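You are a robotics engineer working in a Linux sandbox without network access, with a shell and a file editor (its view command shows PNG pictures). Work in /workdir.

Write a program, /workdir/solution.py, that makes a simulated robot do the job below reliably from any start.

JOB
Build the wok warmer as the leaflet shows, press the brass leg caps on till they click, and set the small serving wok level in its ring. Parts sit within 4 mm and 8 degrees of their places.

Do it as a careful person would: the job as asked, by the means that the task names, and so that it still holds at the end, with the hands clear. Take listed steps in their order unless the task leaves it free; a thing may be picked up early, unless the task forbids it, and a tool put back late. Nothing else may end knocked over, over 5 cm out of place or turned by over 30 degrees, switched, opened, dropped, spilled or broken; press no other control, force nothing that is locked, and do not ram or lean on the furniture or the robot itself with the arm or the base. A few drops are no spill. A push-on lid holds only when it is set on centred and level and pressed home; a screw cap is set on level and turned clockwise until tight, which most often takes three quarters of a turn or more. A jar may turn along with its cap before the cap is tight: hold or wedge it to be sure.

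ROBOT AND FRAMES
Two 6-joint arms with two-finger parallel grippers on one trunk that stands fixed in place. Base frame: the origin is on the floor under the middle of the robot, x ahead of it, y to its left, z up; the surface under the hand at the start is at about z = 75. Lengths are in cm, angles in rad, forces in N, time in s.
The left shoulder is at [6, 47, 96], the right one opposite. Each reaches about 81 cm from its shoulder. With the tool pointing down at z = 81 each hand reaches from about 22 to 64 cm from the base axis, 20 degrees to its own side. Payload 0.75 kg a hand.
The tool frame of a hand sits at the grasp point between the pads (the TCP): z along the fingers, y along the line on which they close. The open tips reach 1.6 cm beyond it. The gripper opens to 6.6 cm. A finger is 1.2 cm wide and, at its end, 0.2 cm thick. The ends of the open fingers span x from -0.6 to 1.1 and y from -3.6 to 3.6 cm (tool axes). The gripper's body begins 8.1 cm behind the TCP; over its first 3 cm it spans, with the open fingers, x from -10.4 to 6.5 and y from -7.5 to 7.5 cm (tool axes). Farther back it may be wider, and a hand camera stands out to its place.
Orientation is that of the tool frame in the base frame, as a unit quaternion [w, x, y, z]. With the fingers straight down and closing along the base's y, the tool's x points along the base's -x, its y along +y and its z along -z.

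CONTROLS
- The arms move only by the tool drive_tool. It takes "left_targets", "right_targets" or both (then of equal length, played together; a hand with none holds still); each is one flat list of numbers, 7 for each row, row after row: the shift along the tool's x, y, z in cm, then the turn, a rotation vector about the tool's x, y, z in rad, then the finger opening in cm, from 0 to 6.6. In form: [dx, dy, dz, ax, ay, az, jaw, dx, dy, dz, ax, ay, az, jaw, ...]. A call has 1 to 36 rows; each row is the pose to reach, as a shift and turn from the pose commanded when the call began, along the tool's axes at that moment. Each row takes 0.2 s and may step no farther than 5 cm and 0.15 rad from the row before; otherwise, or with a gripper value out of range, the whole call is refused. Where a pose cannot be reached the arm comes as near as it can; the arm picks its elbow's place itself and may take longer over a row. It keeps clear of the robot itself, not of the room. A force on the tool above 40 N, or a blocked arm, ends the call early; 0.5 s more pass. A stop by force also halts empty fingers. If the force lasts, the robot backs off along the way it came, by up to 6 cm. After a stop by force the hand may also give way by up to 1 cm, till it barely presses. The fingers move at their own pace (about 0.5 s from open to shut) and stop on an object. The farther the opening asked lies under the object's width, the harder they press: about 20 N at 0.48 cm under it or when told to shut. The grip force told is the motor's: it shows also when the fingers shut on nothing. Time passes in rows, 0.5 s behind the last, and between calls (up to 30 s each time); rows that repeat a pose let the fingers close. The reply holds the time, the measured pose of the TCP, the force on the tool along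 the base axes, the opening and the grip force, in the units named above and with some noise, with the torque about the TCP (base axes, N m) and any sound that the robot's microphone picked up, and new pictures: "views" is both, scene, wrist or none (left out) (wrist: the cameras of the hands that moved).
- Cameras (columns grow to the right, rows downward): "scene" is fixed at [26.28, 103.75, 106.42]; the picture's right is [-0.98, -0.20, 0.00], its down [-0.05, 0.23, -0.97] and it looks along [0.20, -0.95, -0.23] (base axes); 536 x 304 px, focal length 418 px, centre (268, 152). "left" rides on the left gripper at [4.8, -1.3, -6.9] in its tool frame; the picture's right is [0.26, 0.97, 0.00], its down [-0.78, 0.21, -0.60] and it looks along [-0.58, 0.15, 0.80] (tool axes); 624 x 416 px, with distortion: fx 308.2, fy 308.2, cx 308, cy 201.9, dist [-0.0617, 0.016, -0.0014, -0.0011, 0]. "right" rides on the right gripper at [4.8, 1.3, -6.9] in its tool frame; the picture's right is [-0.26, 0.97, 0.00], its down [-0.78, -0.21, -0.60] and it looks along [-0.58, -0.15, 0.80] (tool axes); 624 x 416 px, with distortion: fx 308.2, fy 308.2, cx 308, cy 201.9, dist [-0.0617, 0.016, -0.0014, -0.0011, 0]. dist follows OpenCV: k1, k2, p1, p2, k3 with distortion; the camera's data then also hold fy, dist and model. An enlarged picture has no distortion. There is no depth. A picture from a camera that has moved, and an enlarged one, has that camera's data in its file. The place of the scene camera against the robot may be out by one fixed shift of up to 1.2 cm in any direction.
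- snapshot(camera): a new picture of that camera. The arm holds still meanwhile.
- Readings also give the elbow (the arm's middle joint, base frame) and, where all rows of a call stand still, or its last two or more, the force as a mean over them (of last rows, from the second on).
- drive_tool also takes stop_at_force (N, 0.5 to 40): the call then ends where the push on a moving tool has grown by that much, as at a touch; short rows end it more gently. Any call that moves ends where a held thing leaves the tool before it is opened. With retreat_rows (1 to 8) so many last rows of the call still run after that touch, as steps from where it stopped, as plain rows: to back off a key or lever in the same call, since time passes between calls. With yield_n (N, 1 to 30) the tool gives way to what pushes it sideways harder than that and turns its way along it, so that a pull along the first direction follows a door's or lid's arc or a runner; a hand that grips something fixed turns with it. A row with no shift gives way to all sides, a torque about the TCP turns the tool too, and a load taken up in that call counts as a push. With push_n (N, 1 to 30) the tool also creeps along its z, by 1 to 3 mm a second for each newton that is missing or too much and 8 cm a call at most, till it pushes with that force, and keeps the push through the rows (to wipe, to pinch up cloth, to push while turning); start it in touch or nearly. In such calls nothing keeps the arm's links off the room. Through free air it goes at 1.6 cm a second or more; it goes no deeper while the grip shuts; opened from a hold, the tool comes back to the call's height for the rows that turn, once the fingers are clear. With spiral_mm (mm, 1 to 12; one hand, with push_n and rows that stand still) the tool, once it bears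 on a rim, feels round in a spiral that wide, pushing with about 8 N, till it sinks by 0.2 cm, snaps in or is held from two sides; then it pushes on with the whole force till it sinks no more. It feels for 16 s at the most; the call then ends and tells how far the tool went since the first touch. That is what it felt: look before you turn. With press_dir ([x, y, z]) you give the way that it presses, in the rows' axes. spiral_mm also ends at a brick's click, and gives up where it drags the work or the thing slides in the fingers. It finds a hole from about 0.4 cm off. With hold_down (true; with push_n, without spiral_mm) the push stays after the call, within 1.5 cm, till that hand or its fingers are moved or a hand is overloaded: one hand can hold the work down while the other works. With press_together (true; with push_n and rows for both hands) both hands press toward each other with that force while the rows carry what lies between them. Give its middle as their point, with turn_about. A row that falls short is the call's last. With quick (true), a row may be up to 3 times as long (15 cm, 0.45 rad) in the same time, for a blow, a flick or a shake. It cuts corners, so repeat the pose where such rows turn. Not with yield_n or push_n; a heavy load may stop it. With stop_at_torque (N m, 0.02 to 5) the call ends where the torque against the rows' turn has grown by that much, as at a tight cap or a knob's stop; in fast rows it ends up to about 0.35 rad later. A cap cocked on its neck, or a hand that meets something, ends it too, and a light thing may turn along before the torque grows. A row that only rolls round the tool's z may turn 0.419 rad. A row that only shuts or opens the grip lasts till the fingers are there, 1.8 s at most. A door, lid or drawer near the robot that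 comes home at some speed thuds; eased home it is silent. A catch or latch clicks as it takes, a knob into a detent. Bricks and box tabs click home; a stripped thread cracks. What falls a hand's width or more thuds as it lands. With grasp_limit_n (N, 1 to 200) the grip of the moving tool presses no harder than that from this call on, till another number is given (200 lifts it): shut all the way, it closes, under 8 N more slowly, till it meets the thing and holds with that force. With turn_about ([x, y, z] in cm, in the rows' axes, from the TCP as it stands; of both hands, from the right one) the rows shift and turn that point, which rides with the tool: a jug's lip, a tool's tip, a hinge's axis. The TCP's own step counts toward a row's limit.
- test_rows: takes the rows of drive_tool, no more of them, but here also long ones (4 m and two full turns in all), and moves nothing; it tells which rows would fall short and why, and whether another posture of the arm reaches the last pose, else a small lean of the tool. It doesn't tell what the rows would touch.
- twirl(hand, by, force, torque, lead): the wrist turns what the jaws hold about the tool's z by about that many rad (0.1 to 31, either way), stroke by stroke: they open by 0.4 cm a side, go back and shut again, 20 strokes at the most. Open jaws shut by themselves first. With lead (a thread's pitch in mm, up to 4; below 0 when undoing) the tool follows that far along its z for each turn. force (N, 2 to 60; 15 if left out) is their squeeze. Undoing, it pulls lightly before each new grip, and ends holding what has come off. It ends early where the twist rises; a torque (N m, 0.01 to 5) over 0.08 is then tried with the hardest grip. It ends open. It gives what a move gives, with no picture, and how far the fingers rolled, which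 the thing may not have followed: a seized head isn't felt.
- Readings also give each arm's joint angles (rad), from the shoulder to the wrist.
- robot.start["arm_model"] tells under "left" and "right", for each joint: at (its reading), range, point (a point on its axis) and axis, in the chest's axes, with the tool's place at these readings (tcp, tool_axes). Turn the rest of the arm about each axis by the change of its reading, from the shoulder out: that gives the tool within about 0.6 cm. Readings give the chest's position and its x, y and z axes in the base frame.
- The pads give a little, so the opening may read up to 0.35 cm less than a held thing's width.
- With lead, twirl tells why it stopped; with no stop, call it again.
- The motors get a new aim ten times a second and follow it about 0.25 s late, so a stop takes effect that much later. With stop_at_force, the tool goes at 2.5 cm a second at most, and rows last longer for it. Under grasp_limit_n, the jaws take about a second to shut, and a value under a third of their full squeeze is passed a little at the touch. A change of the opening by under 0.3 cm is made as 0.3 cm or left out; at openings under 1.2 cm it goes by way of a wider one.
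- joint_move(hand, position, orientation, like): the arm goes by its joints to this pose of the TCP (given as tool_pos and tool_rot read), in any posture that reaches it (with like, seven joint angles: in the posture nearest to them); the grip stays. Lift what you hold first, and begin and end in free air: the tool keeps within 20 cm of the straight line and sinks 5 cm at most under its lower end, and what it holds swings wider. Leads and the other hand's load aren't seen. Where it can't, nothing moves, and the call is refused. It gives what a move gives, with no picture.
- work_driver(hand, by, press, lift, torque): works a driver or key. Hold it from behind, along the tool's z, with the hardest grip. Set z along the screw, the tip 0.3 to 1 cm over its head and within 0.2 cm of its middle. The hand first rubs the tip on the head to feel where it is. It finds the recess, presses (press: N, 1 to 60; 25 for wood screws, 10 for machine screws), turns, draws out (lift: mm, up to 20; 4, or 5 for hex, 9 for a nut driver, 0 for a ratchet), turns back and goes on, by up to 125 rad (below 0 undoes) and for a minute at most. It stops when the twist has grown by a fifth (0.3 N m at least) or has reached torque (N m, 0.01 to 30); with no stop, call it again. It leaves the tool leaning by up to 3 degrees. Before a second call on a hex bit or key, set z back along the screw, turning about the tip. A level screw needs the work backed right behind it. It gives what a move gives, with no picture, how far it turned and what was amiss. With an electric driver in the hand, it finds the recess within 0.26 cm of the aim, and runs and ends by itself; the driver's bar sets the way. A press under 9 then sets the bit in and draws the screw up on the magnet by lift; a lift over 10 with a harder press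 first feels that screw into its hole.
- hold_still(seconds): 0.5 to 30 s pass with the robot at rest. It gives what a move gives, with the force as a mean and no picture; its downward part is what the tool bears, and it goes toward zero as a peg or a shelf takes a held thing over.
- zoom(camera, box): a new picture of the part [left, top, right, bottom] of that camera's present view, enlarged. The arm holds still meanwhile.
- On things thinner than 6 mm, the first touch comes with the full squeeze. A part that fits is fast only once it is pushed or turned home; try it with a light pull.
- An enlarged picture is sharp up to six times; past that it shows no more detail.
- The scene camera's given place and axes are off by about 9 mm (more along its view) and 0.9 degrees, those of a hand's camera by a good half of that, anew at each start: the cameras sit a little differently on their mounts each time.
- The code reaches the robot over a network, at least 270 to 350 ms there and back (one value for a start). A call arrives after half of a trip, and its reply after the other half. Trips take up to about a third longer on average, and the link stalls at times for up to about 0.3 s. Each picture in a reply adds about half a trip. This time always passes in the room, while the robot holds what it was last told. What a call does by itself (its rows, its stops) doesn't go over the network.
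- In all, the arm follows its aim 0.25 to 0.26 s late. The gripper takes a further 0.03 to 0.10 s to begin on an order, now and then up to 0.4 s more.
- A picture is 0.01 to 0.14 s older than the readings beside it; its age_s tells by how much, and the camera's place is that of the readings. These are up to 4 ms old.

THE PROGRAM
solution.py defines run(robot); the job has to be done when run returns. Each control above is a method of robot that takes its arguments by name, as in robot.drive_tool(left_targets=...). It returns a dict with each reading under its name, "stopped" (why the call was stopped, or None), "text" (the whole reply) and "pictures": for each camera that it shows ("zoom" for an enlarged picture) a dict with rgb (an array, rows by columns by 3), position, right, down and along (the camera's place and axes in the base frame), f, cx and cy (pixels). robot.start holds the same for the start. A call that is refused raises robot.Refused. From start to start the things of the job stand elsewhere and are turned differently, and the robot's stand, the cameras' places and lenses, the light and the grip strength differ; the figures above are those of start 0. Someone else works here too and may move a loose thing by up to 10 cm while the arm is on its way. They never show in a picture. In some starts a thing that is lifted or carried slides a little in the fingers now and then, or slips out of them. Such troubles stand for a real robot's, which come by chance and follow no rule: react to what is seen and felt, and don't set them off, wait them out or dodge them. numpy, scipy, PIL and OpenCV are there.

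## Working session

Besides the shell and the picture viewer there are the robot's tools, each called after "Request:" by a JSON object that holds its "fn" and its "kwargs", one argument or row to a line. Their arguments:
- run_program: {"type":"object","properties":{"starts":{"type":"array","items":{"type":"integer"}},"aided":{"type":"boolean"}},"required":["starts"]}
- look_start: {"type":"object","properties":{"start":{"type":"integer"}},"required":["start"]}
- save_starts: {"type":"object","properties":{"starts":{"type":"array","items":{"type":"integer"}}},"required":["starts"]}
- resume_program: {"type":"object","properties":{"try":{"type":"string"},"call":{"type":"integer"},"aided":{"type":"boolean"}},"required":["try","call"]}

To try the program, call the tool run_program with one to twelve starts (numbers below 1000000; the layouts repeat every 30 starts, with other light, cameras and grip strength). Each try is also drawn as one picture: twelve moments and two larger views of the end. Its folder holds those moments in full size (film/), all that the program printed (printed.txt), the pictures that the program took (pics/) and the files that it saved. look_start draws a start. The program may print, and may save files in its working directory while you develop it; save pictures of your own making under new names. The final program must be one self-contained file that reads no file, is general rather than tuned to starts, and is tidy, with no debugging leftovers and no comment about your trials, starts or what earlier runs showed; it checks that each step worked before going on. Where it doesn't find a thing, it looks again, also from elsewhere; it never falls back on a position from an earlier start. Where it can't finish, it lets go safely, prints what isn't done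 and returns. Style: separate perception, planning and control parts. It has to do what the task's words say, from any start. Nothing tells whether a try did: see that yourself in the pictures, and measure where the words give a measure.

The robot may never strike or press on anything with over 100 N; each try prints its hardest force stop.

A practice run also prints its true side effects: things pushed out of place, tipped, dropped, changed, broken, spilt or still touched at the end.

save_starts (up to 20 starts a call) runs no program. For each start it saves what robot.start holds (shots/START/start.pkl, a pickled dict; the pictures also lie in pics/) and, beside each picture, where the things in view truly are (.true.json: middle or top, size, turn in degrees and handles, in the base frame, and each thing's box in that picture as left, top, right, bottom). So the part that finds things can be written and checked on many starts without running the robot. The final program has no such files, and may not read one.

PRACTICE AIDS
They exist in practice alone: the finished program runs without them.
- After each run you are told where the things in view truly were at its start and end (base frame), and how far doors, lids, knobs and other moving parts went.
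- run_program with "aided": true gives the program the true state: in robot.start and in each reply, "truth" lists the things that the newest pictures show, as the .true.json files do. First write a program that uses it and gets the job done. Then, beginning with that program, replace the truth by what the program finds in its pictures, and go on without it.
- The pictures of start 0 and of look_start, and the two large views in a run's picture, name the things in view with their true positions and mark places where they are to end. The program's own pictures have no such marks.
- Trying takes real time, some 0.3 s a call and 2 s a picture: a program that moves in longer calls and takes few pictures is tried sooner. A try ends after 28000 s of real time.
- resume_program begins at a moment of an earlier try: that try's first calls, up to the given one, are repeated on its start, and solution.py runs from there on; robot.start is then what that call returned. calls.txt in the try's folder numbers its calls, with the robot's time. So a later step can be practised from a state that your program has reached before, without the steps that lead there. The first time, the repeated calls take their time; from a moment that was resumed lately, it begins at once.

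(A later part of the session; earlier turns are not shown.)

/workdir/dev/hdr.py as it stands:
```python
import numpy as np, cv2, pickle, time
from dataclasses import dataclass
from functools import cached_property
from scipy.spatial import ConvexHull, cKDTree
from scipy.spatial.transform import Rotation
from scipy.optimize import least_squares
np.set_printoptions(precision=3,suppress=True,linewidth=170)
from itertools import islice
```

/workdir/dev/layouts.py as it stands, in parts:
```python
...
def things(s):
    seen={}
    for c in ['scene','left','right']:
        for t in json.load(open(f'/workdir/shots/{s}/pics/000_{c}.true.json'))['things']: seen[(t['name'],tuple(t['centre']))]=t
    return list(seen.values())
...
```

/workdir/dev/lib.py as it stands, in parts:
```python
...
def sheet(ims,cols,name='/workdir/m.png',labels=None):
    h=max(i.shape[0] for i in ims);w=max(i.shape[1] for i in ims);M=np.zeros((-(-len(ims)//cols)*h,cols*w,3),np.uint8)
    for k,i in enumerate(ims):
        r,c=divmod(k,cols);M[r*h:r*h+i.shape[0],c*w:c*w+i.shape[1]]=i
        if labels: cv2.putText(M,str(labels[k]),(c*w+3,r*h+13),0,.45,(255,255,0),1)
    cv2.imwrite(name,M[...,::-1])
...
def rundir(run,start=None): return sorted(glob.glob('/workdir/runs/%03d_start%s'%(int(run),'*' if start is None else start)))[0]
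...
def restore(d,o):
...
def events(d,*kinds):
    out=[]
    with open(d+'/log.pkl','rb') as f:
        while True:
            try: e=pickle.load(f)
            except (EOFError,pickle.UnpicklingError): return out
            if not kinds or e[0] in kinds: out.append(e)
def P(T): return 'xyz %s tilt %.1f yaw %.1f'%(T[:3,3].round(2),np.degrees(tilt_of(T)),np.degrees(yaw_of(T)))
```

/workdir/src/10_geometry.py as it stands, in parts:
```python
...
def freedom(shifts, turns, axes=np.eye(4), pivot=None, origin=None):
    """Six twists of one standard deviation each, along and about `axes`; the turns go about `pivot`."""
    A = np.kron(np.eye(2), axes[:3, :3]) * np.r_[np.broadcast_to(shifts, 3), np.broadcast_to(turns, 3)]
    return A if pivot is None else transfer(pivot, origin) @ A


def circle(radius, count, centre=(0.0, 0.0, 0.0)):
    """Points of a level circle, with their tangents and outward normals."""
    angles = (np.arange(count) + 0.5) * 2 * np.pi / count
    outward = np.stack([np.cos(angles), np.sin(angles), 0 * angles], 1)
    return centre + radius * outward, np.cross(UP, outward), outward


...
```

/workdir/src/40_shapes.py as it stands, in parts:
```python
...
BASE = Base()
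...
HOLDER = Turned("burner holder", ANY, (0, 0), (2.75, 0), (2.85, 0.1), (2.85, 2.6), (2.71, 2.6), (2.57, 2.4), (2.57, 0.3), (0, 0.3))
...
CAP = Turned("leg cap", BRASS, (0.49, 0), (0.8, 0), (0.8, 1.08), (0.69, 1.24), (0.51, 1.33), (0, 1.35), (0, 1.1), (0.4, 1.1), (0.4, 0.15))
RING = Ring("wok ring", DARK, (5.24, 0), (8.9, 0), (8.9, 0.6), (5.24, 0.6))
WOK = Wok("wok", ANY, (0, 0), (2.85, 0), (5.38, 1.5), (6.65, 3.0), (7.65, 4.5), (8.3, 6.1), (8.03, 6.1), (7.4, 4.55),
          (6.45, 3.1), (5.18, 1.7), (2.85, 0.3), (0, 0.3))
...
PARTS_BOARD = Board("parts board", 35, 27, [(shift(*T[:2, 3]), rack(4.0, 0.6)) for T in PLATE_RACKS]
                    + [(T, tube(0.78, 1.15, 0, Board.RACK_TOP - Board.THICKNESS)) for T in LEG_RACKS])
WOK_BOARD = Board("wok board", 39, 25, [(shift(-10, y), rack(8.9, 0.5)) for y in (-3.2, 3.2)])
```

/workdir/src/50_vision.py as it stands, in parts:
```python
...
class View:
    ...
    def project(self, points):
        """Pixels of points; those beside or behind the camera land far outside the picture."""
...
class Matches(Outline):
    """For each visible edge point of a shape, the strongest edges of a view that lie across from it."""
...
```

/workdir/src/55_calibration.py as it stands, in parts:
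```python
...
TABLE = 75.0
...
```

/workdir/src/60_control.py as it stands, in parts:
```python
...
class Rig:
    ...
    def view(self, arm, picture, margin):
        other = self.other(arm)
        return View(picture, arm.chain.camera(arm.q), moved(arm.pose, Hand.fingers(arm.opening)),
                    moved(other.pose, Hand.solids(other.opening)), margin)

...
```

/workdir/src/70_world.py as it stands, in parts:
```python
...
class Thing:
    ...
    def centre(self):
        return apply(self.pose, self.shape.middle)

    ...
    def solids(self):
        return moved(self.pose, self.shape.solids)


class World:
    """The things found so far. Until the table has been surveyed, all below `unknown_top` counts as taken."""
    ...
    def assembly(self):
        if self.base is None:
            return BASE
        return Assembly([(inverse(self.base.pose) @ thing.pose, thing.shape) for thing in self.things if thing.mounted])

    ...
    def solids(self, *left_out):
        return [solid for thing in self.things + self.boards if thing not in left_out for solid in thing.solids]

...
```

Request:
{"fn": "run_program", "kwargs": {
  "starts": [1,11,21,28],
  "aided": true
}}

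```text
start 1: the program ran to its end; ended at 831 s after 394 calls; force stops 0; side effects: none; picture: runs/017_start1/film.png
truly, at the start (base frame, cm): iron warmer base middle [47.2, 6.4, 76.1], turned -88.0 degrees; burner holder middle [46.0, -8.9, 77.2], turned -73.0 degrees; blue fuel cell middle [38.2, -14.3, 77.6], turned 79.0 degrees; brass flame collar middle [32.0, -31.5, 76.5], turned 130.0 degrees; green wind plate middle [51.3, -14.3, 78.7], turned 3.0 degrees; green wind plate middle [51.6, -21.3, 78.7], turned 3.0 degrees; green wind plate middle [51.9, -28.3, 78.7], turned 3.0 degrees; warmer leg middle [60.2, -11.9, 80.6], turned -87.0 degrees; warmer leg middle [60.5, -17.9, 80.6], turned -87.0 degrees; warmer leg middle [60.8, -23.9, 80.6], turned -87.0 degrees; warmer leg middle [61.0, -29.9, 80.6], turned -87.0 degrees; black wok ring middle [38.7, 33.0, 77.4], turned -89.0 degrees; small serving wok middle [59.2, 33.4, 79.0], turned -89.0 degrees; brass leg cap middle [49.9, -24.2, 76.6], turned 167.0 degrees; brass leg cap middle [50.6, -32.6, 76.6], turned -50.0 degrees; warmer parts board middle [46.6, -21.5, 76.0], turned -87.0 degrees
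truly, at the end (base frame, cm): iron warmer base middle [35.5, 3.1, 76.1], turned -86.0 degrees; burner holder middle [35.4, 3.1, 77.3], turned -86.0 degrees; blue fuel cell middle [35.4, 3.0, 78.0], turned 97.0 degrees; brass flame collar middle [35.4, 3.0, 79.4], turned -150.0 degrees; green wind plate middle [35.0, 8.9, 78.8], turned 4.0 degrees; green wind plate middle [51.5, -21.3, 78.7], turned 2.0 degrees; green wind plate middle [51.9, -28.3, 78.7], turned 3.0 degrees; warmer leg middle [60.2, -11.9, 80.6], turned -87.0 degrees; warmer leg middle [60.5, -17.9, 80.6], turned -87.0 degrees; warmer leg middle [60.8, -23.9, 80.6], turned -87.0 degrees; warmer leg middle [61.0, -29.9, 80.6], turned -87.0 degrees; black wok ring middle [38.7, 33.0, 77.4], turned -89.0 degrees; small serving wok middle [59.2, 33.4, 79.0], turned -89.0 degrees; brass leg cap middle [49.9, -24.2, 76.6], turned 167.0 degrees; brass leg cap middle [57.3, -14.1, 76.6], turned 170.0 degrees; brass leg cap middle [50.6, -32.6, 76.6], turned -50.0 degrees
librate(arm, count)
    ~~~~~~~~~~~~~~~~~~~~^^^^^^^^^^^^
  File "solution.py", line 1721, in calibrate
    self.seek_base(arm)
    ~~~~~~~~~~~~~~^^^^^
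  File "solution.py", line 1717, in seek_base
    raise Trouble("the base is nowhere to be seen")
<run_path>.Trouble: the base is nowhere to be seen
 5 cpu 107

start 11: the program ran to its end; ended at 796 s after 352 calls; force stops 0; side effects: none; picture: runs/017_start11/film.png
truly, at the start (base frame, cm): iron warmer base middle [51.1, 2.4, 76.1], turned 172.0 degrees; burner holder middle [41.3, -17.5, 77.2], turned -90.0 degrees; blue fuel cell middle [41.3, -26.5, 77.6], turned -90.0 degrees; brass flame collar middle [33.1, -29.9, 76.5], turned 47.0 degrees; green wind plate middle [51.8, -19.5, 78.7], turned 0.0 degrees; green wind plate middle [51.8, -26.5, 78.7], turned 0.0 degrees; green wind plate middle [51.8, -33.5, 78.7], turned 0.0 degrees; warmer leg middle [60.8, -17.5, 80.6], turned -90.0 degrees; warmer leg middle [60.8, -23.5, 80.6], turned -90.0 degrees; warmer leg middle [60.8, -29.5, 80.6], turned -90.0 degrees; warmer leg middle [60.8, -35.5, 80.6], turned -90.0 degrees; black wok ring middle [39.6, 29.3, 77.4], turned -91.0 degrees; small serving wok middle [60.1, 28.8, 79.0], turned -91.0 degrees; brass leg cap middle [32.1, -21.0, 76.6], turned 129.0 degrees; brass leg cap middle [65.5, -23.7, 75.7], turned -43.0 degrees; brass leg cap middle [26.9, -38.8, 75.7], turned 65.0 degrees
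truly, at the end (base frame, cm): iron warmer base middle [45.7, 7.5, 76.1], turned 171.0 degrees; burner holder middle [45.6, 7.5, 77.3], turned 50.0 degrees; blue fuel cell middle [45.7, 7.5, 78.0], turned 22.0 degrees; brass flame collar middle [45.7, 7.5, 79.4], turned -37.0 degrees; green wind plate middle [51.8, -19.5, 78.7], turned 0.0 degrees; green wind plate middle [51.8, -26.5, 78.7], turned 0.0 degrees; green wind plate middle [51.8, -33.5, 78.7], turned 0.0 degrees; warmer leg middle [60.8, -17.5, 80.6], turned -90.0 degrees; warmer leg middle [60.8, -23.5, 80.6], turned -90.0 degrees; warmer leg middle [60.8, -29.5, 80.6], turned -90.0 degrees; warmer leg middle [60.8, -35.5, 80.6], turned -90.0 degrees; black wok ring middle [39.3, 30.9, 77.4], turned -92.0 degrees; small serving wok middle [59.8, 30.1, 79.0], turned -92.0 degrees; brass leg cap middle [32.1, -21.0, 76.6], turned 129.0 degrees; brass leg cap middle [65.5, -23.7, 75.7], turned -43.0 degrees; brass leg cap middle [26.9, -38.8, 75.7], turned 65.0 degrees
librate(arm, count)
    ~~~~~~~~~~~~~~~~~~~~^^^^^^^^^^^^
  File "solution.py", line 1721, in calibrate
    self.seek_base(arm)
    ~~~~~~~~~~~~~~^^^^^
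  File "solution.py", line 1717, in seek_base
    raise Trouble("the base is nowhere to be seen")
<run_path>.Trouble: the base is nowhere to be seen
 4 cpu 110

start 21: the program ran to its end; ended at 673 s after 327 calls; force stops 0; side effects: none; picture: runs/017_start21/film.png
truly, at the start (base frame, cm): iron warmer base middle [43.2, 6.8, 76.1], turned 100.0 degrees; burner holder middle [28.7, -12.2, 77.1], turned 174.0 degrees; blue fuel cell middle [39.4, -20.7, 77.6], turned 66.0 degrees; brass flame collar middle [28.1, -32.2, 76.2], turned -2.0 degrees; green wind plate middle [51.8, -14.5, 78.7], turned 0.0 degrees; green wind plate middle [51.8, -21.5, 78.7], turned 0.0 degrees; green wind plate middle [51.8, -28.5, 78.7], turned 0.0 degrees; warmer leg middle [60.8, -12.5, 80.6], turned -90.0 degrees; warmer leg middle [60.8, -18.5, 80.6], turned -90.0 degrees; warmer leg middle [60.8, -24.5, 80.6], turned -90.0 degrees; warmer leg middle [60.8, -30.5, 80.6], turned -90.0 degrees; black wok ring middle [39.5, 34.7, 77.4], turned -92.0 degrees; small serving wok middle [60.0, 33.8, 79.0], turned -92.0 degrees; brass leg cap middle [50.1, -24.2, 76.6], turned 161.0 degrees; brass leg cap middle [41.8, -13.2, 76.6], turned 99.0 degrees; brass leg cap middle [40.1, -32.2, 76.6], turned 96.0 degrees
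truly, at the end (base frame, cm): iron warmer base middle [38.5, 3.1, 76.1], turned 92.0 degrees; burner holder middle [38.5, 3.1, 77.3], turned -125.0 degrees; blue fuel cell middle [38.5, 3.0, 78.0], turned 98.0 degrees; brass flame collar middle [38.4, 2.9, 79.4], turned 164.0 degrees; green wind plate middle [38.2, 8.9, 78.8], turned 2.0 degrees; green wind plate middle [51.8, -21.5, 78.7], turned 0.0 degrees; green wind plate middle [51.8, -28.5, 78.7], turned 0.0 degrees; warmer leg middle [60.8, -12.5, 80.6], turned -90.0 degrees; warmer leg middle [60.8, -18.5, 80.6], turned -90.0 degrees; warmer leg middle [60.8, -24.5, 80.6], turned -90.0 degrees; warmer leg middle [60.8, -30.5, 80.6], turned -90.0 degrees; black wok ring middle [39.5, 34.7, 77.4], turned -92.0 degrees; small serving wok middle [60.0, 33.8, 79.0], turned -92.0 degrees; brass leg cap middle [50.1, -24.2, 76.6], turned 161.0 degrees; brass leg cap middle [41.8, -13.2, 76.6], turned 99.0 degrees; brass leg cap middle [40.1, -32.2, 76.6], turned 96.0 degrees
librate(arm, count)
    ~~~~~~~~~~~~~~~~~~~~^^^^^^^^^^^^
  File "solution.py", line 1721, in calibrate
    self.seek_base(arm)
    ~~~~~~~~~~~~~~^^^^^
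  File "solution.py", line 1717, in seek_base
    raise Trouble("the base is nowhere to be seen")
<run_path>.Trouble: the base is nowhere to be seen
 5 cpu 82

start 28: the program ran to its end; ended at 757 s after 340 calls; force stops 0; side effects: none; picture: runs/017_start28/film.png
truly, at the start (base frame, cm): iron warmer base middle [50.6, -0.9, 76.1], turned -90.0 degrees; burner holder middle [46.3, -22.5, 77.2], turned -90.0 degrees; blue fuel cell middle [38.2, -19.0, 77.6], turned -161.0 degrees; brass flame collar middle [47.5, -30.9, 76.5], turned -82.0 degrees; green wind plate middle [56.8, -24.5, 78.7], turned 0.0 degrees; green wind plate middle [56.8, -31.5, 78.7], turned 0.0 degrees; green wind plate middle [56.8, -38.5, 78.7], turned 0.0 degrees; warmer leg middle [65.8, -22.5, 80.6], turned -90.0 degrees; warmer leg middle [65.8, -28.5, 80.6], turned -90.0 degrees; warmer leg middle [65.8, -34.5, 80.6], turned -90.0 degrees; warmer leg middle [65.8, -40.5, 80.6], turned -90.0 degrees; black wok ring middle [44.7, 24.6, 77.4], turned -93.0 degrees; small serving wok middle [65.2, 23.6, 79.0], turned -93.0 degrees; brass leg cap middle [35.8, -33.7, 76.6], turned -61.0 degrees; brass leg cap middle [33.7, -45.6, 75.8], turned -46.0 degrees; brass leg cap middle [37.3, -25.7, 76.6], turned 143.0 degrees
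truly, at the end (base frame, cm): iron warmer base middle [41.4, -5.3, 76.1], turned -98.0 degrees; burner holder middle [41.4, -5.3, 77.3], turned -69.0 degrees; blue fuel cell middle [41.4, -5.2, 78.0], turned -153.0 degrees; brass flame collar middle [41.5, -5.1, 79.4], turned -10.0 degrees; green wind plate middle [56.8, -24.5, 78.7], turned 0.0 degrees; green wind plate middle [35.6, -4.4, 76.5], turned 85.0 degrees; green wind plate middle [42.2, 0.4, 78.8], turned -8.0 degrees; warmer leg middle [65.8, -22.5, 80.6], turned -90.0 degrees; warmer leg middle [65.8, -28.5, 80.6], turned -90.0 degrees; warmer leg middle [65.8, -34.5, 80.6], turned -90.0 degrees; warmer leg middle [65.8, -40.5, 80.6], turned -90.0 degrees; black wok ring middle [44.7, 24.6, 77.4], turned -93.0 degrees; small serving wok middle [65.2, 23.6, 79.0], turned -93.0 degrees; brass leg cap middle [35.8, -33.7, 76.6], turned -61.0 degrees; brass leg cap middle [33.7, -45.6, 75.8], turned -46.0 degrees; brass leg cap middle [37.3, -25.7, 76.6], turned 143.0 degrees
^^^^
  File "solution.py", line 2299, in g
    def g(*a,**k): show(*a,**k); return f0(*a,**k)
                                        ~~^^^^^^^^
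  File "solution.py", line 1899, in find
    raise Trouble(f"a {shape.name} is nowhere to be seen")
<run_path>.Trouble: a wind plate is nowhere to be seen
 5 cpu 227
```

```bash
cd /workdir; show(){ grep -v " add \|^  \|^Trace\|^$" runs/$1/log.txt | sed 's/ cpu.*//; s/  */ /g; s/\[ /[/g; s/ \]/]/g' | cut -c1-190; }; show 017_start1 | sed -n '2,60p'; echo; show 017_start11 | grep -n "DRAW\|TAKE\|TROUB\|SOUND\|STOP"; show 017_start11 | tail -6;  echo; show 017_start28 | tail -24
```

```text
[72 192s] DRAW left [-0.92 0.4 0.] 6.000000000000001
[82 226s] clasp width 2.23 off [0.08 -0.03 -0.11 0.54 -0.09 0.29]
[92 243s] DRAW right [-0.73 -0.69 0.] 8.000000000000002
[103 264s] clasp width 2.20 off [0.1 0.01 0.06 -0.09 -0.2 -0.22]
[130 333s] TAKE burner holder right xyz [46.25 -8.82 76.05] tilt 1.3 yaw -0.0 pitch 11/10 cost 1.8 to xyz [35.8 3.27 76.] tilt 0.0 yaw -85.8
[133 341s] inspect 0.73 moved [0.04 -0.1 0.03 -0.01 0.97 0.08] xyz [46.3 -8.92 76.08] tilt 0.4 yaw 0.1
[140 350s] clasp width 5.53 off [0.16 0.23 0.05 0.54 -0.61 0.03]
[146 362s] gauge 0.48 0.62 0.58 moved [-0.01 -0.05 -0.07 0.18 0.35 0.] off place [-0.26 -0.03 2.94 -0.33 -0.19 -0.] tie [-0.05 0. 0.13]
[150 367s] gauge 0.51 0.55 0.55 moved [-0.01 -0.02 -0.04 -0.05 -0.01 -0.] off place [-0.13 0.03 1.48 -0.52 0.13 0.] tie [-0.04 0. 0.16]
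[156 375s] seat True hand off [0.01 -0. 0.15] force [4.2 6.6 13.2]
[158 378s] gauge 0.46 0.47 0.62 moved [-0.03 -0.03 0.03 -0.24 0.06 -0.] off place [-0.02 -0.03 0.16 -0.14 0.08 0.] tie [-0.01 0.01 0.18]
[163 385s] gauge 0.46 0.48 0.59 moved [-0.04 -0.01 -0.01 0.07 -0.06 -0.] off place [-0.03 -0.07 0.19 0.05 0.06 0.] tie [-0.04 0.03 0.17]
[163 385s] TAKE fuel cell right xyz [38.48 -14.27 75.76] tilt 0.5 yaw -0.0 pitch 10/10 cost 1.7 to xyz [35.78 3.19 76.31] tilt 0.2 yaw -85.8
[166 392s] inspect 0.74 moved [-0.04 -0. -0.02 -0.77 0.53 0.12] xyz [38.44 -14.28 75.74] tilt 1.2 yaw 0.1
[171 399s] clasp width 4.83 off [-0. 0.02 -0.07 -0.55 -0.28 0.01]
[177 408s] gauge 0.47 0.59 0.49 moved [0. 0. 0.2 0.28 0.88 -0.01] off place [-0.7 0.06 4.45 -0.91 0.96 0.01] tie [-0.02 -0.01 0.2]
[181 414s] gauge 0.49 0.55 0.47 moved [-0.06 -0.06 -0.04 -0.19 0.22 -0.01] off place [-0.23 0.13 3.01 0.16 0.3 0.] tie [-0.04 -0.04 0.19]
[186 421s] seat True hand off [-0.12 -0.1 0.05] force [-3.6 -7. 3.9]
[188 424s] gauge 0.52 0.50 0.48 moved [-0.05 -0.1 0.18 -1.64 0.62 -0.02] off place [-0.16 -0.18 0.22 -2.05 0.81 0.03] tie [-0.05 -0.02 0.26]
[193 431s] gauge 0.51 0.52 0.61 moved [-0.02 -0.03 -0.08 -0.49 0.87 -0.02] off place [-0.17 -0.3 0.19 -2.04 2.04 0.01] tie [-0.06 0.05 0.2]
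[193 431s] TAKE fuel cell left xyz [35.61 2.91 76.49] tilt 2.8 yaw 19.8 pitch 11/10 cost 2.3 to xyz [35.78 3.22 76.3] tilt 0.4 yaw -86.1
[197 446s] inspect 0.59 moved [0.07 0.09 -0.23 0.4 -0.51 0.13] xyz [35.68 3. 76.26] tilt 2.1 yaw 19.9
[202 453s] clasp width 4.80 off [-0.15 0.09 -0.22 0.02 0.23 0.42]
[208 465s] gauge 0.51 0.51 0.57 moved [0.08 0.07 0.4 3.29 -0.44 -0.04] off place [0.18 -0.19 5.56 3.02 -0.85 0.06] tie [-0.05 0.04 -0.03]
[212 470s] gauge 0.51 0.46 0.54 moved [0.02 -0.03 0.17 -0.72 -1.35 0.06] off place [0.12 0.07 3.47 -0.81 -1.46 -0.01] tie [-0.21 0.08 0.18]
[218 479s] seat True hand off [0.11 -0.04 0.16] force [-0.3 0.6 10.9]
[220 481s] gauge 0.54 0.48 0.51 moved [-0.03 0.04 -0.16 0.95 0.5 -0.04] off place [0.02 0.03 0.06 0.5 -0.09 0.] tie [-0.13 0.07 0.14]
[225 489s] gauge 0.54 0.46 0.52 moved [0.1 0.01 -0.07 0.39 -0.54 -0.01] off place [0.08 0.06 0.12 0.93 -0.04 0.01] tie [-0.09 0.03 -0.]
[225 489s] TAKE flame collar right xyz [32.07 -31.46 75.94] tilt 2.3 yaw 0.0 pitch 2/1 cost 2.9 to xyz [35.67 3.31 78.77] tilt 0.8 yaw -85.5
[229 502s] inspect 0.54 moved [0.04 0.01 -0.11 -0.58 -1.06 -0.01] xyz [32.1 -31.45 75.82] tilt 1.1 yaw -0.0
[236 512s] clasp width 5.60 off [0.03 0.03 -0.03 0.37 0.16 0.38]
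[244 533s] gauge 0.46 0.51 0.52 moved [0.03 -0.01 0.14 1.26 -0.56 0.03] off place [-0.1 0.23 2.5 0.2 -0.96 -0.01] tie [-0.09 -0.11 0.18]
[248 538s] gauge 0.46 0.56 0.62 moved [-0.08 0.03 -0.04 -0.01 0.26 -0.] off place [-0.43 -0.05 1.8 -0.03 0. 0.] tie [-0.03 -0.09 0.15]
[252 543s] seat True hand off [-0.06 -0.11 0.05] force [-0.1 0.5 7.9]
[254 545s] gauge 0.40 0.51 0.62 moved [0.01 0.01 0.04 0.45 -0.35 -0.] off place [-0.05 -0.06 0.09 0.13 0.17 0.] tie [0.01 -0.04 0.24]
[259 553s] gauge 0.43 0.58 0.60 moved [-0.02 -0.02 -0.02 0.32 -0.54 -0.] off place [-0.06 -0.12 0.08 0.41 -0.3 -0.] tie [0.01 0.01 0.17]
[259 553s] TAKE wind plate right xyz [51.46 -14.3 75.9] tilt 0.0 yaw 2.3 pitch 30/30 cost 3.0 to xyz [35.37 8.97 76.05] tilt 0.3 yaw -175.7
[262 559s] inspect 0.64 moved [0.03 -0.05 0.01 0.28 0.01 0.36] xyz [51.48 -14.35 75.91] tilt 0.3 yaw 2.7
[268 567s] clasp width 0.17 off [0.12 0.03 -0.06 0.04 0.05 0.51]
[274 578s] gauge 0.42 0.46 0.42 moved [-0.09 -0. 0.34 0.52 0.78 0.28] off place [0.17 0.11 3.2 -0.74 0.15 -0.56] tie [-0.15 -0.03 0.22]
[278 583s] gauge 0.41 0.47 0.43 moved [-0.01 0. -0.22 0.17 0.12 -0.22] off place [0.13 -0.15 2.03 0.02 -0.12 -0.16] tie [-0.24 -0.02 0.24]
[284 592s] seat True hand off [0.1 0.14 0.16] force [4.5 6.3 13.8]
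[286 594s] gauge 0.41 0.53 0.34 moved [0.08 -0.09 -0.07 -0.54 0.07 -0.3] off place [0.07 0.12 0.13 0.75 2.01 -1.27] tie [0.07 -0. 0.2]
[291 602s] gauge 0.41 0.42 0.33 moved [-0.03 0.08 -0.03 -1.38 -0.72 0.47] off place [-0.05 0.22 0.23 0.3 1.34 -0.1] tie [0.04 -0.03 0.24]
[291 602s] TAKE wind plate right xyz [51.74 -21.3 75.9] tilt 0.0 yaw 2.3 pitch 20/20 cost 1.6 to xyz [41.63 3.42 76.05] tilt 0.6 yaw 94.5
[294 608s] inspect 0.62 moved [0.06 -0.03 0.01 0.44 -0.03 0.14] xyz [51.8 -21.33 75.91] tilt 0.4 yaw 2.5
[301 617s] clasp width 0.17 off [0.08 0.07 -0.07 0.13 0.03 0.2]
[306 628s] gauge 0.38 moved [-0.2 0.06 -0.26 -0.21 -0.09 -0.09] off place [0.03 0.04 3.14 -0.4 -0.58 0.03]
[306 628s] TROUBLE the base is not where it was | mount:2187 deliver:2103 measure:2065 gauge:1929
[313 642s] seat True hand off [0.07 0.06 -0.05] force [0.8 0. 3.7]
[321 662s] TAKE wind plate right xyz [51.87 -21.27 75.86] tilt 0.4 yaw 2.5 pitch 20/20 cost 1.9 to xyz [41.66 3.69 76.] tilt 0.0 yaw 94.2
[324 672s] inspect 0.60 moved [-0.02 -0.04 -0.03 0.11 0.04 -0.3] xyz [51.85 -21.32 75.83] tilt 0.5 yaw 2.2
[330 679s] clasp width 0.17 off [0.19 0.05 -0.04 0.13 -0.02 0.22]
[336 696s] gauge 0.40 moved [-0.11 -0.41 -0.25 0.16 0.15 -0.13] off place [0.18 -0.05 3.18 -0.34 -0.53 -0.13]
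[336 696s] TROUBLE the base is not where it was | mount:2187 deliver:2103 measure:2065 gauge:1929
[345 712s] seat True hand off [-0.11 -0.09 -0.06] force [-3.9 -1.6 5.7]
[353 731s] TAKE wind plate right xyz [51.73 -21.41 75.78] tilt 0.4 yaw 2.0 pitch 20/21 cost 1.7 to xyz [41.6 3.51 76.] tilt 0.0 yaw 94.3
[356 740s] inspect 0.62 moved [-0.02 0.03 -0.01 0.18 -0.02 -0.08] xyz [51.71 -21.37 75.76] tilt 0.6 yaw 2.0
[361 747s] clasp width 0.17 off [0.2 0.04 -0.11 0.23 -0.31 0.1]

2:[74 223s] DRAW left [-0.53 0.85 0.] 8.0
4:[95 276s] DRAW right [-0.85 -0.53 0.] 2.0000000000000004
6:[125 351s] TAKE burner holder right xyz [42.08 -17.43 76.14] tilt 0.6 yaw -0.0 pitch 30/30 cost 3.3 to xyz [46.42 7.67 76.] tilt 0.0 yaw 81.3
13:[151 402s] TROUBLE the base is not where it was | mount:2187 deliver:2112 measure:2065 gauge:1929
15:[166 435s] TAKE burner holder right xyz [42.11 -17.5 76.02] tilt 0.3 yaw -0.3 pitch 30/30 cost 3.3 to xyz [46.42 7.67 76.] tilt 0.0 yaw 171.3
17:[169 442s] TROUBLE the burner holder is not where it was | mount:2186 take:2049 inspect:1866
20:[180 468s] TAKE burner holder right xyz [37.41 -18.04 75.99] tilt 0.7 yaw -0.0 pitch 40/40 cost 3.7 to xyz [46.42 7.67 76.] tilt 0.0 yaw 171.3
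28:[213 531s] TAKE fuel cell right xyz [42.1 -26.26 76.28] tilt 2.2 yaw 0.0 pitch 28/30 cost 3.3 to xyz [46.4 7.58 76.32] tilt 0.3 yaw 171.3
36:[248 602s] TAKE flame collar right xyz [34.09 -29.89 75.94] tilt 2.0 yaw 0.0 pitch 32/30 cost 4.5 to xyz [46.37 7.55 78.86] tilt 0.2 yaw 171.3
44:[278 653s] TAKE wind plate right xyz [52.67 -19.4 75.9] tilt 0.0 yaw 0.2 pitch 40/40 cost 5.9 to xyz [52.1 6.67 76.02] tilt 0.2 yaw 81.3
57:[323 722s] TROUBLE the base is not where it was | mount:2187 deliver:2108 measure:2065 gauge:1929
[323 722s] TROUBLE the base is not where it was | mount:2187 deliver:2108 measure:2065 gauge:1929
[332 739s] seat True hand off [0.05 -0.03 -0.05] force [-0.7 -0.5 2.3]
[352 796s] Traceback (most recent call last):
<run_path>.Lost: the base is not where it was
During handling of the above exception, another exception occurred:
<run_path>.Trouble: the base is nowhere to be seen

[230 498s] gauge 0.53 0.56 0.51 moved [-0.04 0.01 0. 0.06 0.27 -0.01] off place [0.18 0.34 0.87 1.14 -0. -0.48] tie [0.12 0.24 0.1]
[234 504s] gauge 0.51 0.55 0.42 moved [0.08 0.04 0.1 0.17 -0.48 -0.2] off place [0.39 0.58 3.65 2.05 -0.73 -0.71] tie [0.12 0.22 0.06]
[238 509s] gauge 0.54 0.54 0.40 moved [-0.04 0.13 -0.19 0.56 0.38 0.21] off place [-0.18 -0.13 1.55 0. 0.33 -0.27] tie [0.12 0.26 0.12]
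[242 514s] seat True hand off [0.01 0.18 0.09] force [1.2 2. 4.7]
[244 517s] gauge 0.56 0.54 0.33 moved [-0.01 0.01 -0.02 0.01 -0.19 0.06] off place [-0.04 0.2 0.04 -0.04 -0.2 0.37] tie [0.16 0.27 0.16]
[249 524s] gauge 0.56 0.54 0.39 moved [-0.04 -0.22 -0.08 0.65 0.04 0.06] off place [-0.11 -0.08 -0.11 0.41 -0.1 0.83] tie [0.16 0.41 0.2]
[249 524s] TAKE wind plate right xyz [56.57 -31.36 75.9] tilt 0.0 yaw 0.0 pitch 10/10 cost 0.9 to xyz [35.41 -4.35 76.08] tilt 0.2 yaw -98.1
[252 530s] inspect 0.63 moved [-0.01 -0.08 0.02 0.33 -0.21 0.04] xyz [56.56 -31.44 75.92] tilt 0.4 yaw 0.1
[257 537s] clasp width 0.18 off [-0.06 -0.02 -0.23 0.12 -0.32 0.5]
[263 550s] gauge 0.43 0.50 0.55 moved [0.03 0.09 -0.03 -0.72 0.66 -0.42] off place [0.09 -0.37 3.04 -0.88 -0.52 -0.3] tie [-0. 0.5 0.09]
[267 554s] gauge 0.43 0.48 0.49 moved [-0.04 0.02 -0.06 0.56 0.14 -0.24] off place [-0.16 0.04 1.8 0.46 0.22 -0.25] tie [0.02 0.53 0.08]
[269 557s] seat True hand off [0.05 -0.04 -0.07] force [0. -0.7 3.1]
[271 560s] gauge 0.46 0.27 0.32 moved [-0.13 -0.17 0.04 -1.45 0.76 0.46] off place [-0.01 0.03 -0.01 -1.9 0.7 0.37] tie [-0.06 0.55 0.19]
[276 567s] gauge 0.42 0.23 0.12 moved [0.11 0.05 0.01 -0.19 0.78 -0.87] off place [0.08 0.51 -0.12 -2.1 1.6 -2.03] tie [-0.06 0.38 0.43]
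[276 567s] TAKE wind plate right xyz [35.52 -4.44 75.99] tilt 3.0 yaw 81.4 pitch 8/10 cost 1.1 to xyz [35.43 -4.95 76.12] tilt 0.4 yaw -96.6
[279 571s] inspect 0.14 moved [-0.35 0.11 -0.02 -0.06 -0.26 -0.36] xyz [35.52 -4.44 75.99] tilt 3.0 yaw 81.4
[279 571s] TROUBLE the wind plate is not where it was | mount:2186 take:2049 inspect:1866
[279 571s] FIND wind plate [35.61 -4.33 78.79]
[337 748s] study 0.24 moved [0.18 -0.06 -0.13 -1.77 -2.11 2.83] xyz [63.06 65.21 74.66] tilt 67.2 yaw 87.3
[340 757s] study 0.28 moved [-0. 0.12 -0.14 -1.26 -0.03 -0.05] xyz [65.41 -39.21 76.03] tilt 90.1 yaw -0.2
[340 757s] Traceback (most recent call last):
<run_path>.Lost: the wind plate is not where it was
During handling of the above exception, another exception occurred:
<run_path>.Trouble: a wind plate is nowhere to be seen
```

```bash
cd /workdir/dev && cat >> lib.py <<'E'
def world_of(W):
    w=World();G=globals();w.things=[Thing(G[n],T,m) for n,T,m in W['things']];w.base=w.things[0]
    w.boards=[Thing(b,T) for b,T in zip((PARTS_BOARD,WOK_BOARD),W['boards'])];w.clutter,w.front,w.back,w.unknown_top=W['clutter'],W['front'],W['back'],TABLE
    return w
def gauges(d,kind='gauge',only=None):
    for e in events(d,kind):
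        if only is None or e[1] in only:
            g=restore(d,e[2]);w=world_of(g['world']);yield e[1],w,w.things[g['index']],g['fits']
def crop(im,view,centre,half,size):
    c=view.project(centre);h=half*view.focal/np.linalg.norm(centre-view.eye);k=size/2/h
    return cv2.warpAffine(im,np.array([[k,0,size/2-c[0]*k],[0,k,size/2-c[1]*k]]),(size,size),flags=cv2.INTER_CUBIC),lambda u:(u-c)*k+size/2
def marked(view,items,centre,half,size,gamma=.7):
    """items: (shape, pose, solids); matched edge points green, others red"""
    im,f=crop((255*(view.rgb/255.)**gamma).astype(np.uint8),view,centre,half,size)
    for k,(s,T,sol) in enumerate(items):
        m=Matches(s,T,freedom(.01,.001),1,view,sol)
        if not len(m.pixels): continue
        c=(m.strengths*np.exp(-.5*(m.offsets/m.tolerance[:,None])**2)).max(1)
        for u,v in zip(f(m.pixels),c): cv2.circle(im,tuple(np.round(u*8).astype(int)),8,((0,255,0),(0,255,255))[k%2] if v>.4 else ((255,0,0),(255,0,255))[k%2],-1,cv2.LINE_AA,3)
    return im
E
cat > gv.py <<'E'
from lib import *
run,s=sys.argv[1:3];only=list(map(int,sys.argv[3].split(',')));half=float(sys.argv[4]) if len(sys.argv)>4 else 9;size=int(sys.argv[5]) if len(sys.argv)>5 else 480
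ims=[];L=[]
for n,w,th,F in gauges(rundir(run,s),only=only):
    loose=[x for t in w.things if not t.mounted for x in t.solids]
    for v in (F[2]['views'] if len(F)==3 else F[0]['views']):
        ims.append(marked(v,[(w.assembly(),w.base.pose if len(F)==3 else F[0]['pose'],loose),(th.shape,th.pose,w.solids(th))],th.centre,half,size));L.append(n)
sheet(ims,2000//size//2*2,labels=L)
E
python gv.py 17 28 263,267,271,276
```

```text
(no output)
```

View /workdir/m.png

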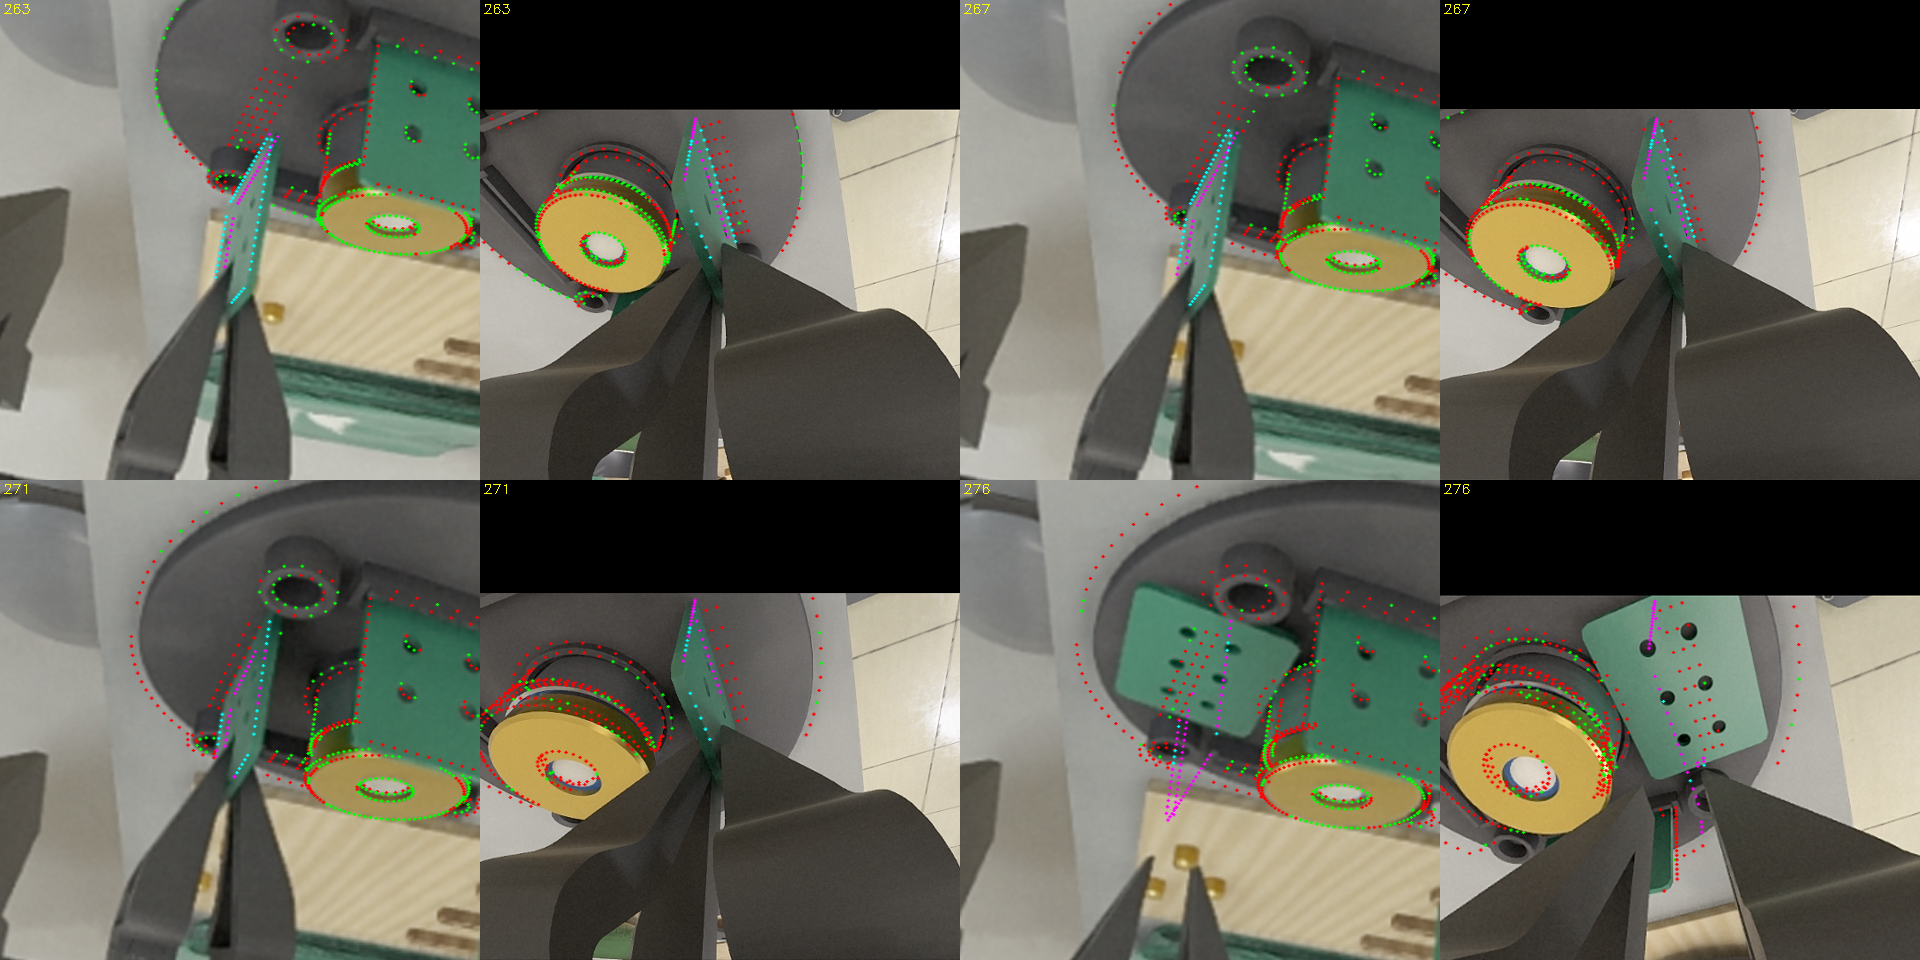

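```bash
cd /workdir && sed -n 1,24p runs/017_start11/log.txt | sed 's/ cpu.*//; s/  */ /g' | cut -c1-140; cd dev; python - <<'E'
from lib import *
d=rundir(17,11);W=events(d,'world')[0][2];w=world_of(W);print([P(b.pose) for b in w.boards],w.front,w.back);[print(t.shape.name,t.centre.round(1),end='; ') for t in w.things if t.shape in(CAP,BASE,RING,WOK,HOLDER)]
E
```

```text
[3 6s] add left surprise inf sup 0.68 seen 0.89 base xyz [50.57 1.54 75. ] tilt 0.0 yaw 168.8
[5 12s] add left surprise 0.7 sup 0.70 seen 0.81 base xyz [50.7 1.32 75. ] tilt 0.0 yaw 168.9
[7 19s] add left surprise 2.6 sup 0.54 seen 0.91 base xyz [51.13 1.85 75. ] tilt 0.0 yaw 171.4
[9 26s] add left surprise 2.8 sup 0.53 seen 0.72 base xyz [51.18 1.59 75. ] tilt 0.0 yaw 170.8
[12 37s] add left surprise 2.8 sup 0.69 seen 0.71 base xyz [50.82 1.64 75. ] tilt 0.0 yaw 170.8
[15 50s] add left surprise 1.6 sup 0.57 seen 0.67 base xyz [50.8 1.63 75. ] tilt 0.0 yaw 170.8
[17 58s] add left surprise 1.6 sup 0.57 seen 0.70 base xyz [50.81 1.62 75. ] tilt 0.0 yaw 170.8
[19 63s] add left surprise 2.5 sup 0.57 seen 0.67 base xyz [50.84 1.59 75. ] tilt 0.0 yaw 170.9
[22 74s] add left surprise 0.8 sup 0.74 seen 0.89 base xyz [50.84 1.58 75. ] tilt 0.0 yaw 170.9
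[26 85s] add right surprise inf sup 0.70 seen 0.90 base xyz [52.07 2.03 75. ] tilt 0.0 yaw 172.3
[28 91s] add right surprise 1.6 sup 0.60 seen 0.73 base xyz [51.94 2.21 75. ] tilt 0.0 yaw 172.2
[30 99s] add right surprise 2.2 sup 0.69 seen 0.91 base xyz [52.6 2.05 75. ] tilt 0.0 yaw 171.5
[33 108s] add right surprise 1.6 sup 0.58 seen 0.96 base xyz [52.76 2.06 75. ] tilt 0.0 yaw 171.4
[35 116s] add right surprise 3.3 sup 0.56 seen 0.98 base xyz [52.83 2.06 75. ] tilt 0.0 yaw 171.1
[37 126s] add right surprise 2.6 sup 0.62 seen 0.62 base xyz [52.81 2.07 75. ] tilt 0.0 yaw 171.2
[39 130s] add right surprise 0.6 sup 0.74 seen 0.72 base xyz [52.8 2.07 75. ] tilt 0.0 yaw 171.2
[41 136s] add right surprise 0.8 sup 0.60 seen 0.65 base xyz [52.79 2.05 75. ] tilt 0.0 yaw 171.2
[44 144s] add left surprise 2.3 sup 0.75 seen 0.88 base xyz [51.92 2.54 75. ] tilt 0.0 yaw 171.9
[74 223s] survey 17
[74 223s] DRAW left [-0.53 0.85 0. ] 8.0
[84 258s] clasp width 2.21 off [-0.05 -0.04 -0.21 0.54 -0.1 -0.28]
[95 276s] add left surprise 72.3 sup 0.69 seen 0.95 base xyz [48.06 8.52 75. ] tilt 0.0 yaw 170.3
[95 276s] DRAW right [-0.85 -0.53 0. ] 2.0000000000000004
[104 294s] clasp width 2.24 off [ 0.12 0.02 0.13 0.41 -0.21 -0.47]
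['xyz [ 47.69 -26.42  75.  ] tilt 0.0 yaw 0.2', 'xyz [50.2  29.15 75.  ] tilt 0.0 yaw -1.1'] 26.194992605277506 69.1949926052775
base [51.9  2.5 76.1]; burner holder [ 42.1 -17.4  77.4]; leg cap [ 27.9 -38.9  76. ]; leg cap [ 54.6 -15.8  76.7]; leg cap [ 32.9 -20.9  76.8]; leg cap [45.7 -2.1 76.8]; wok ring [40.2 29.4 77.5]; wok [60.4 29.  78.7]; 
```

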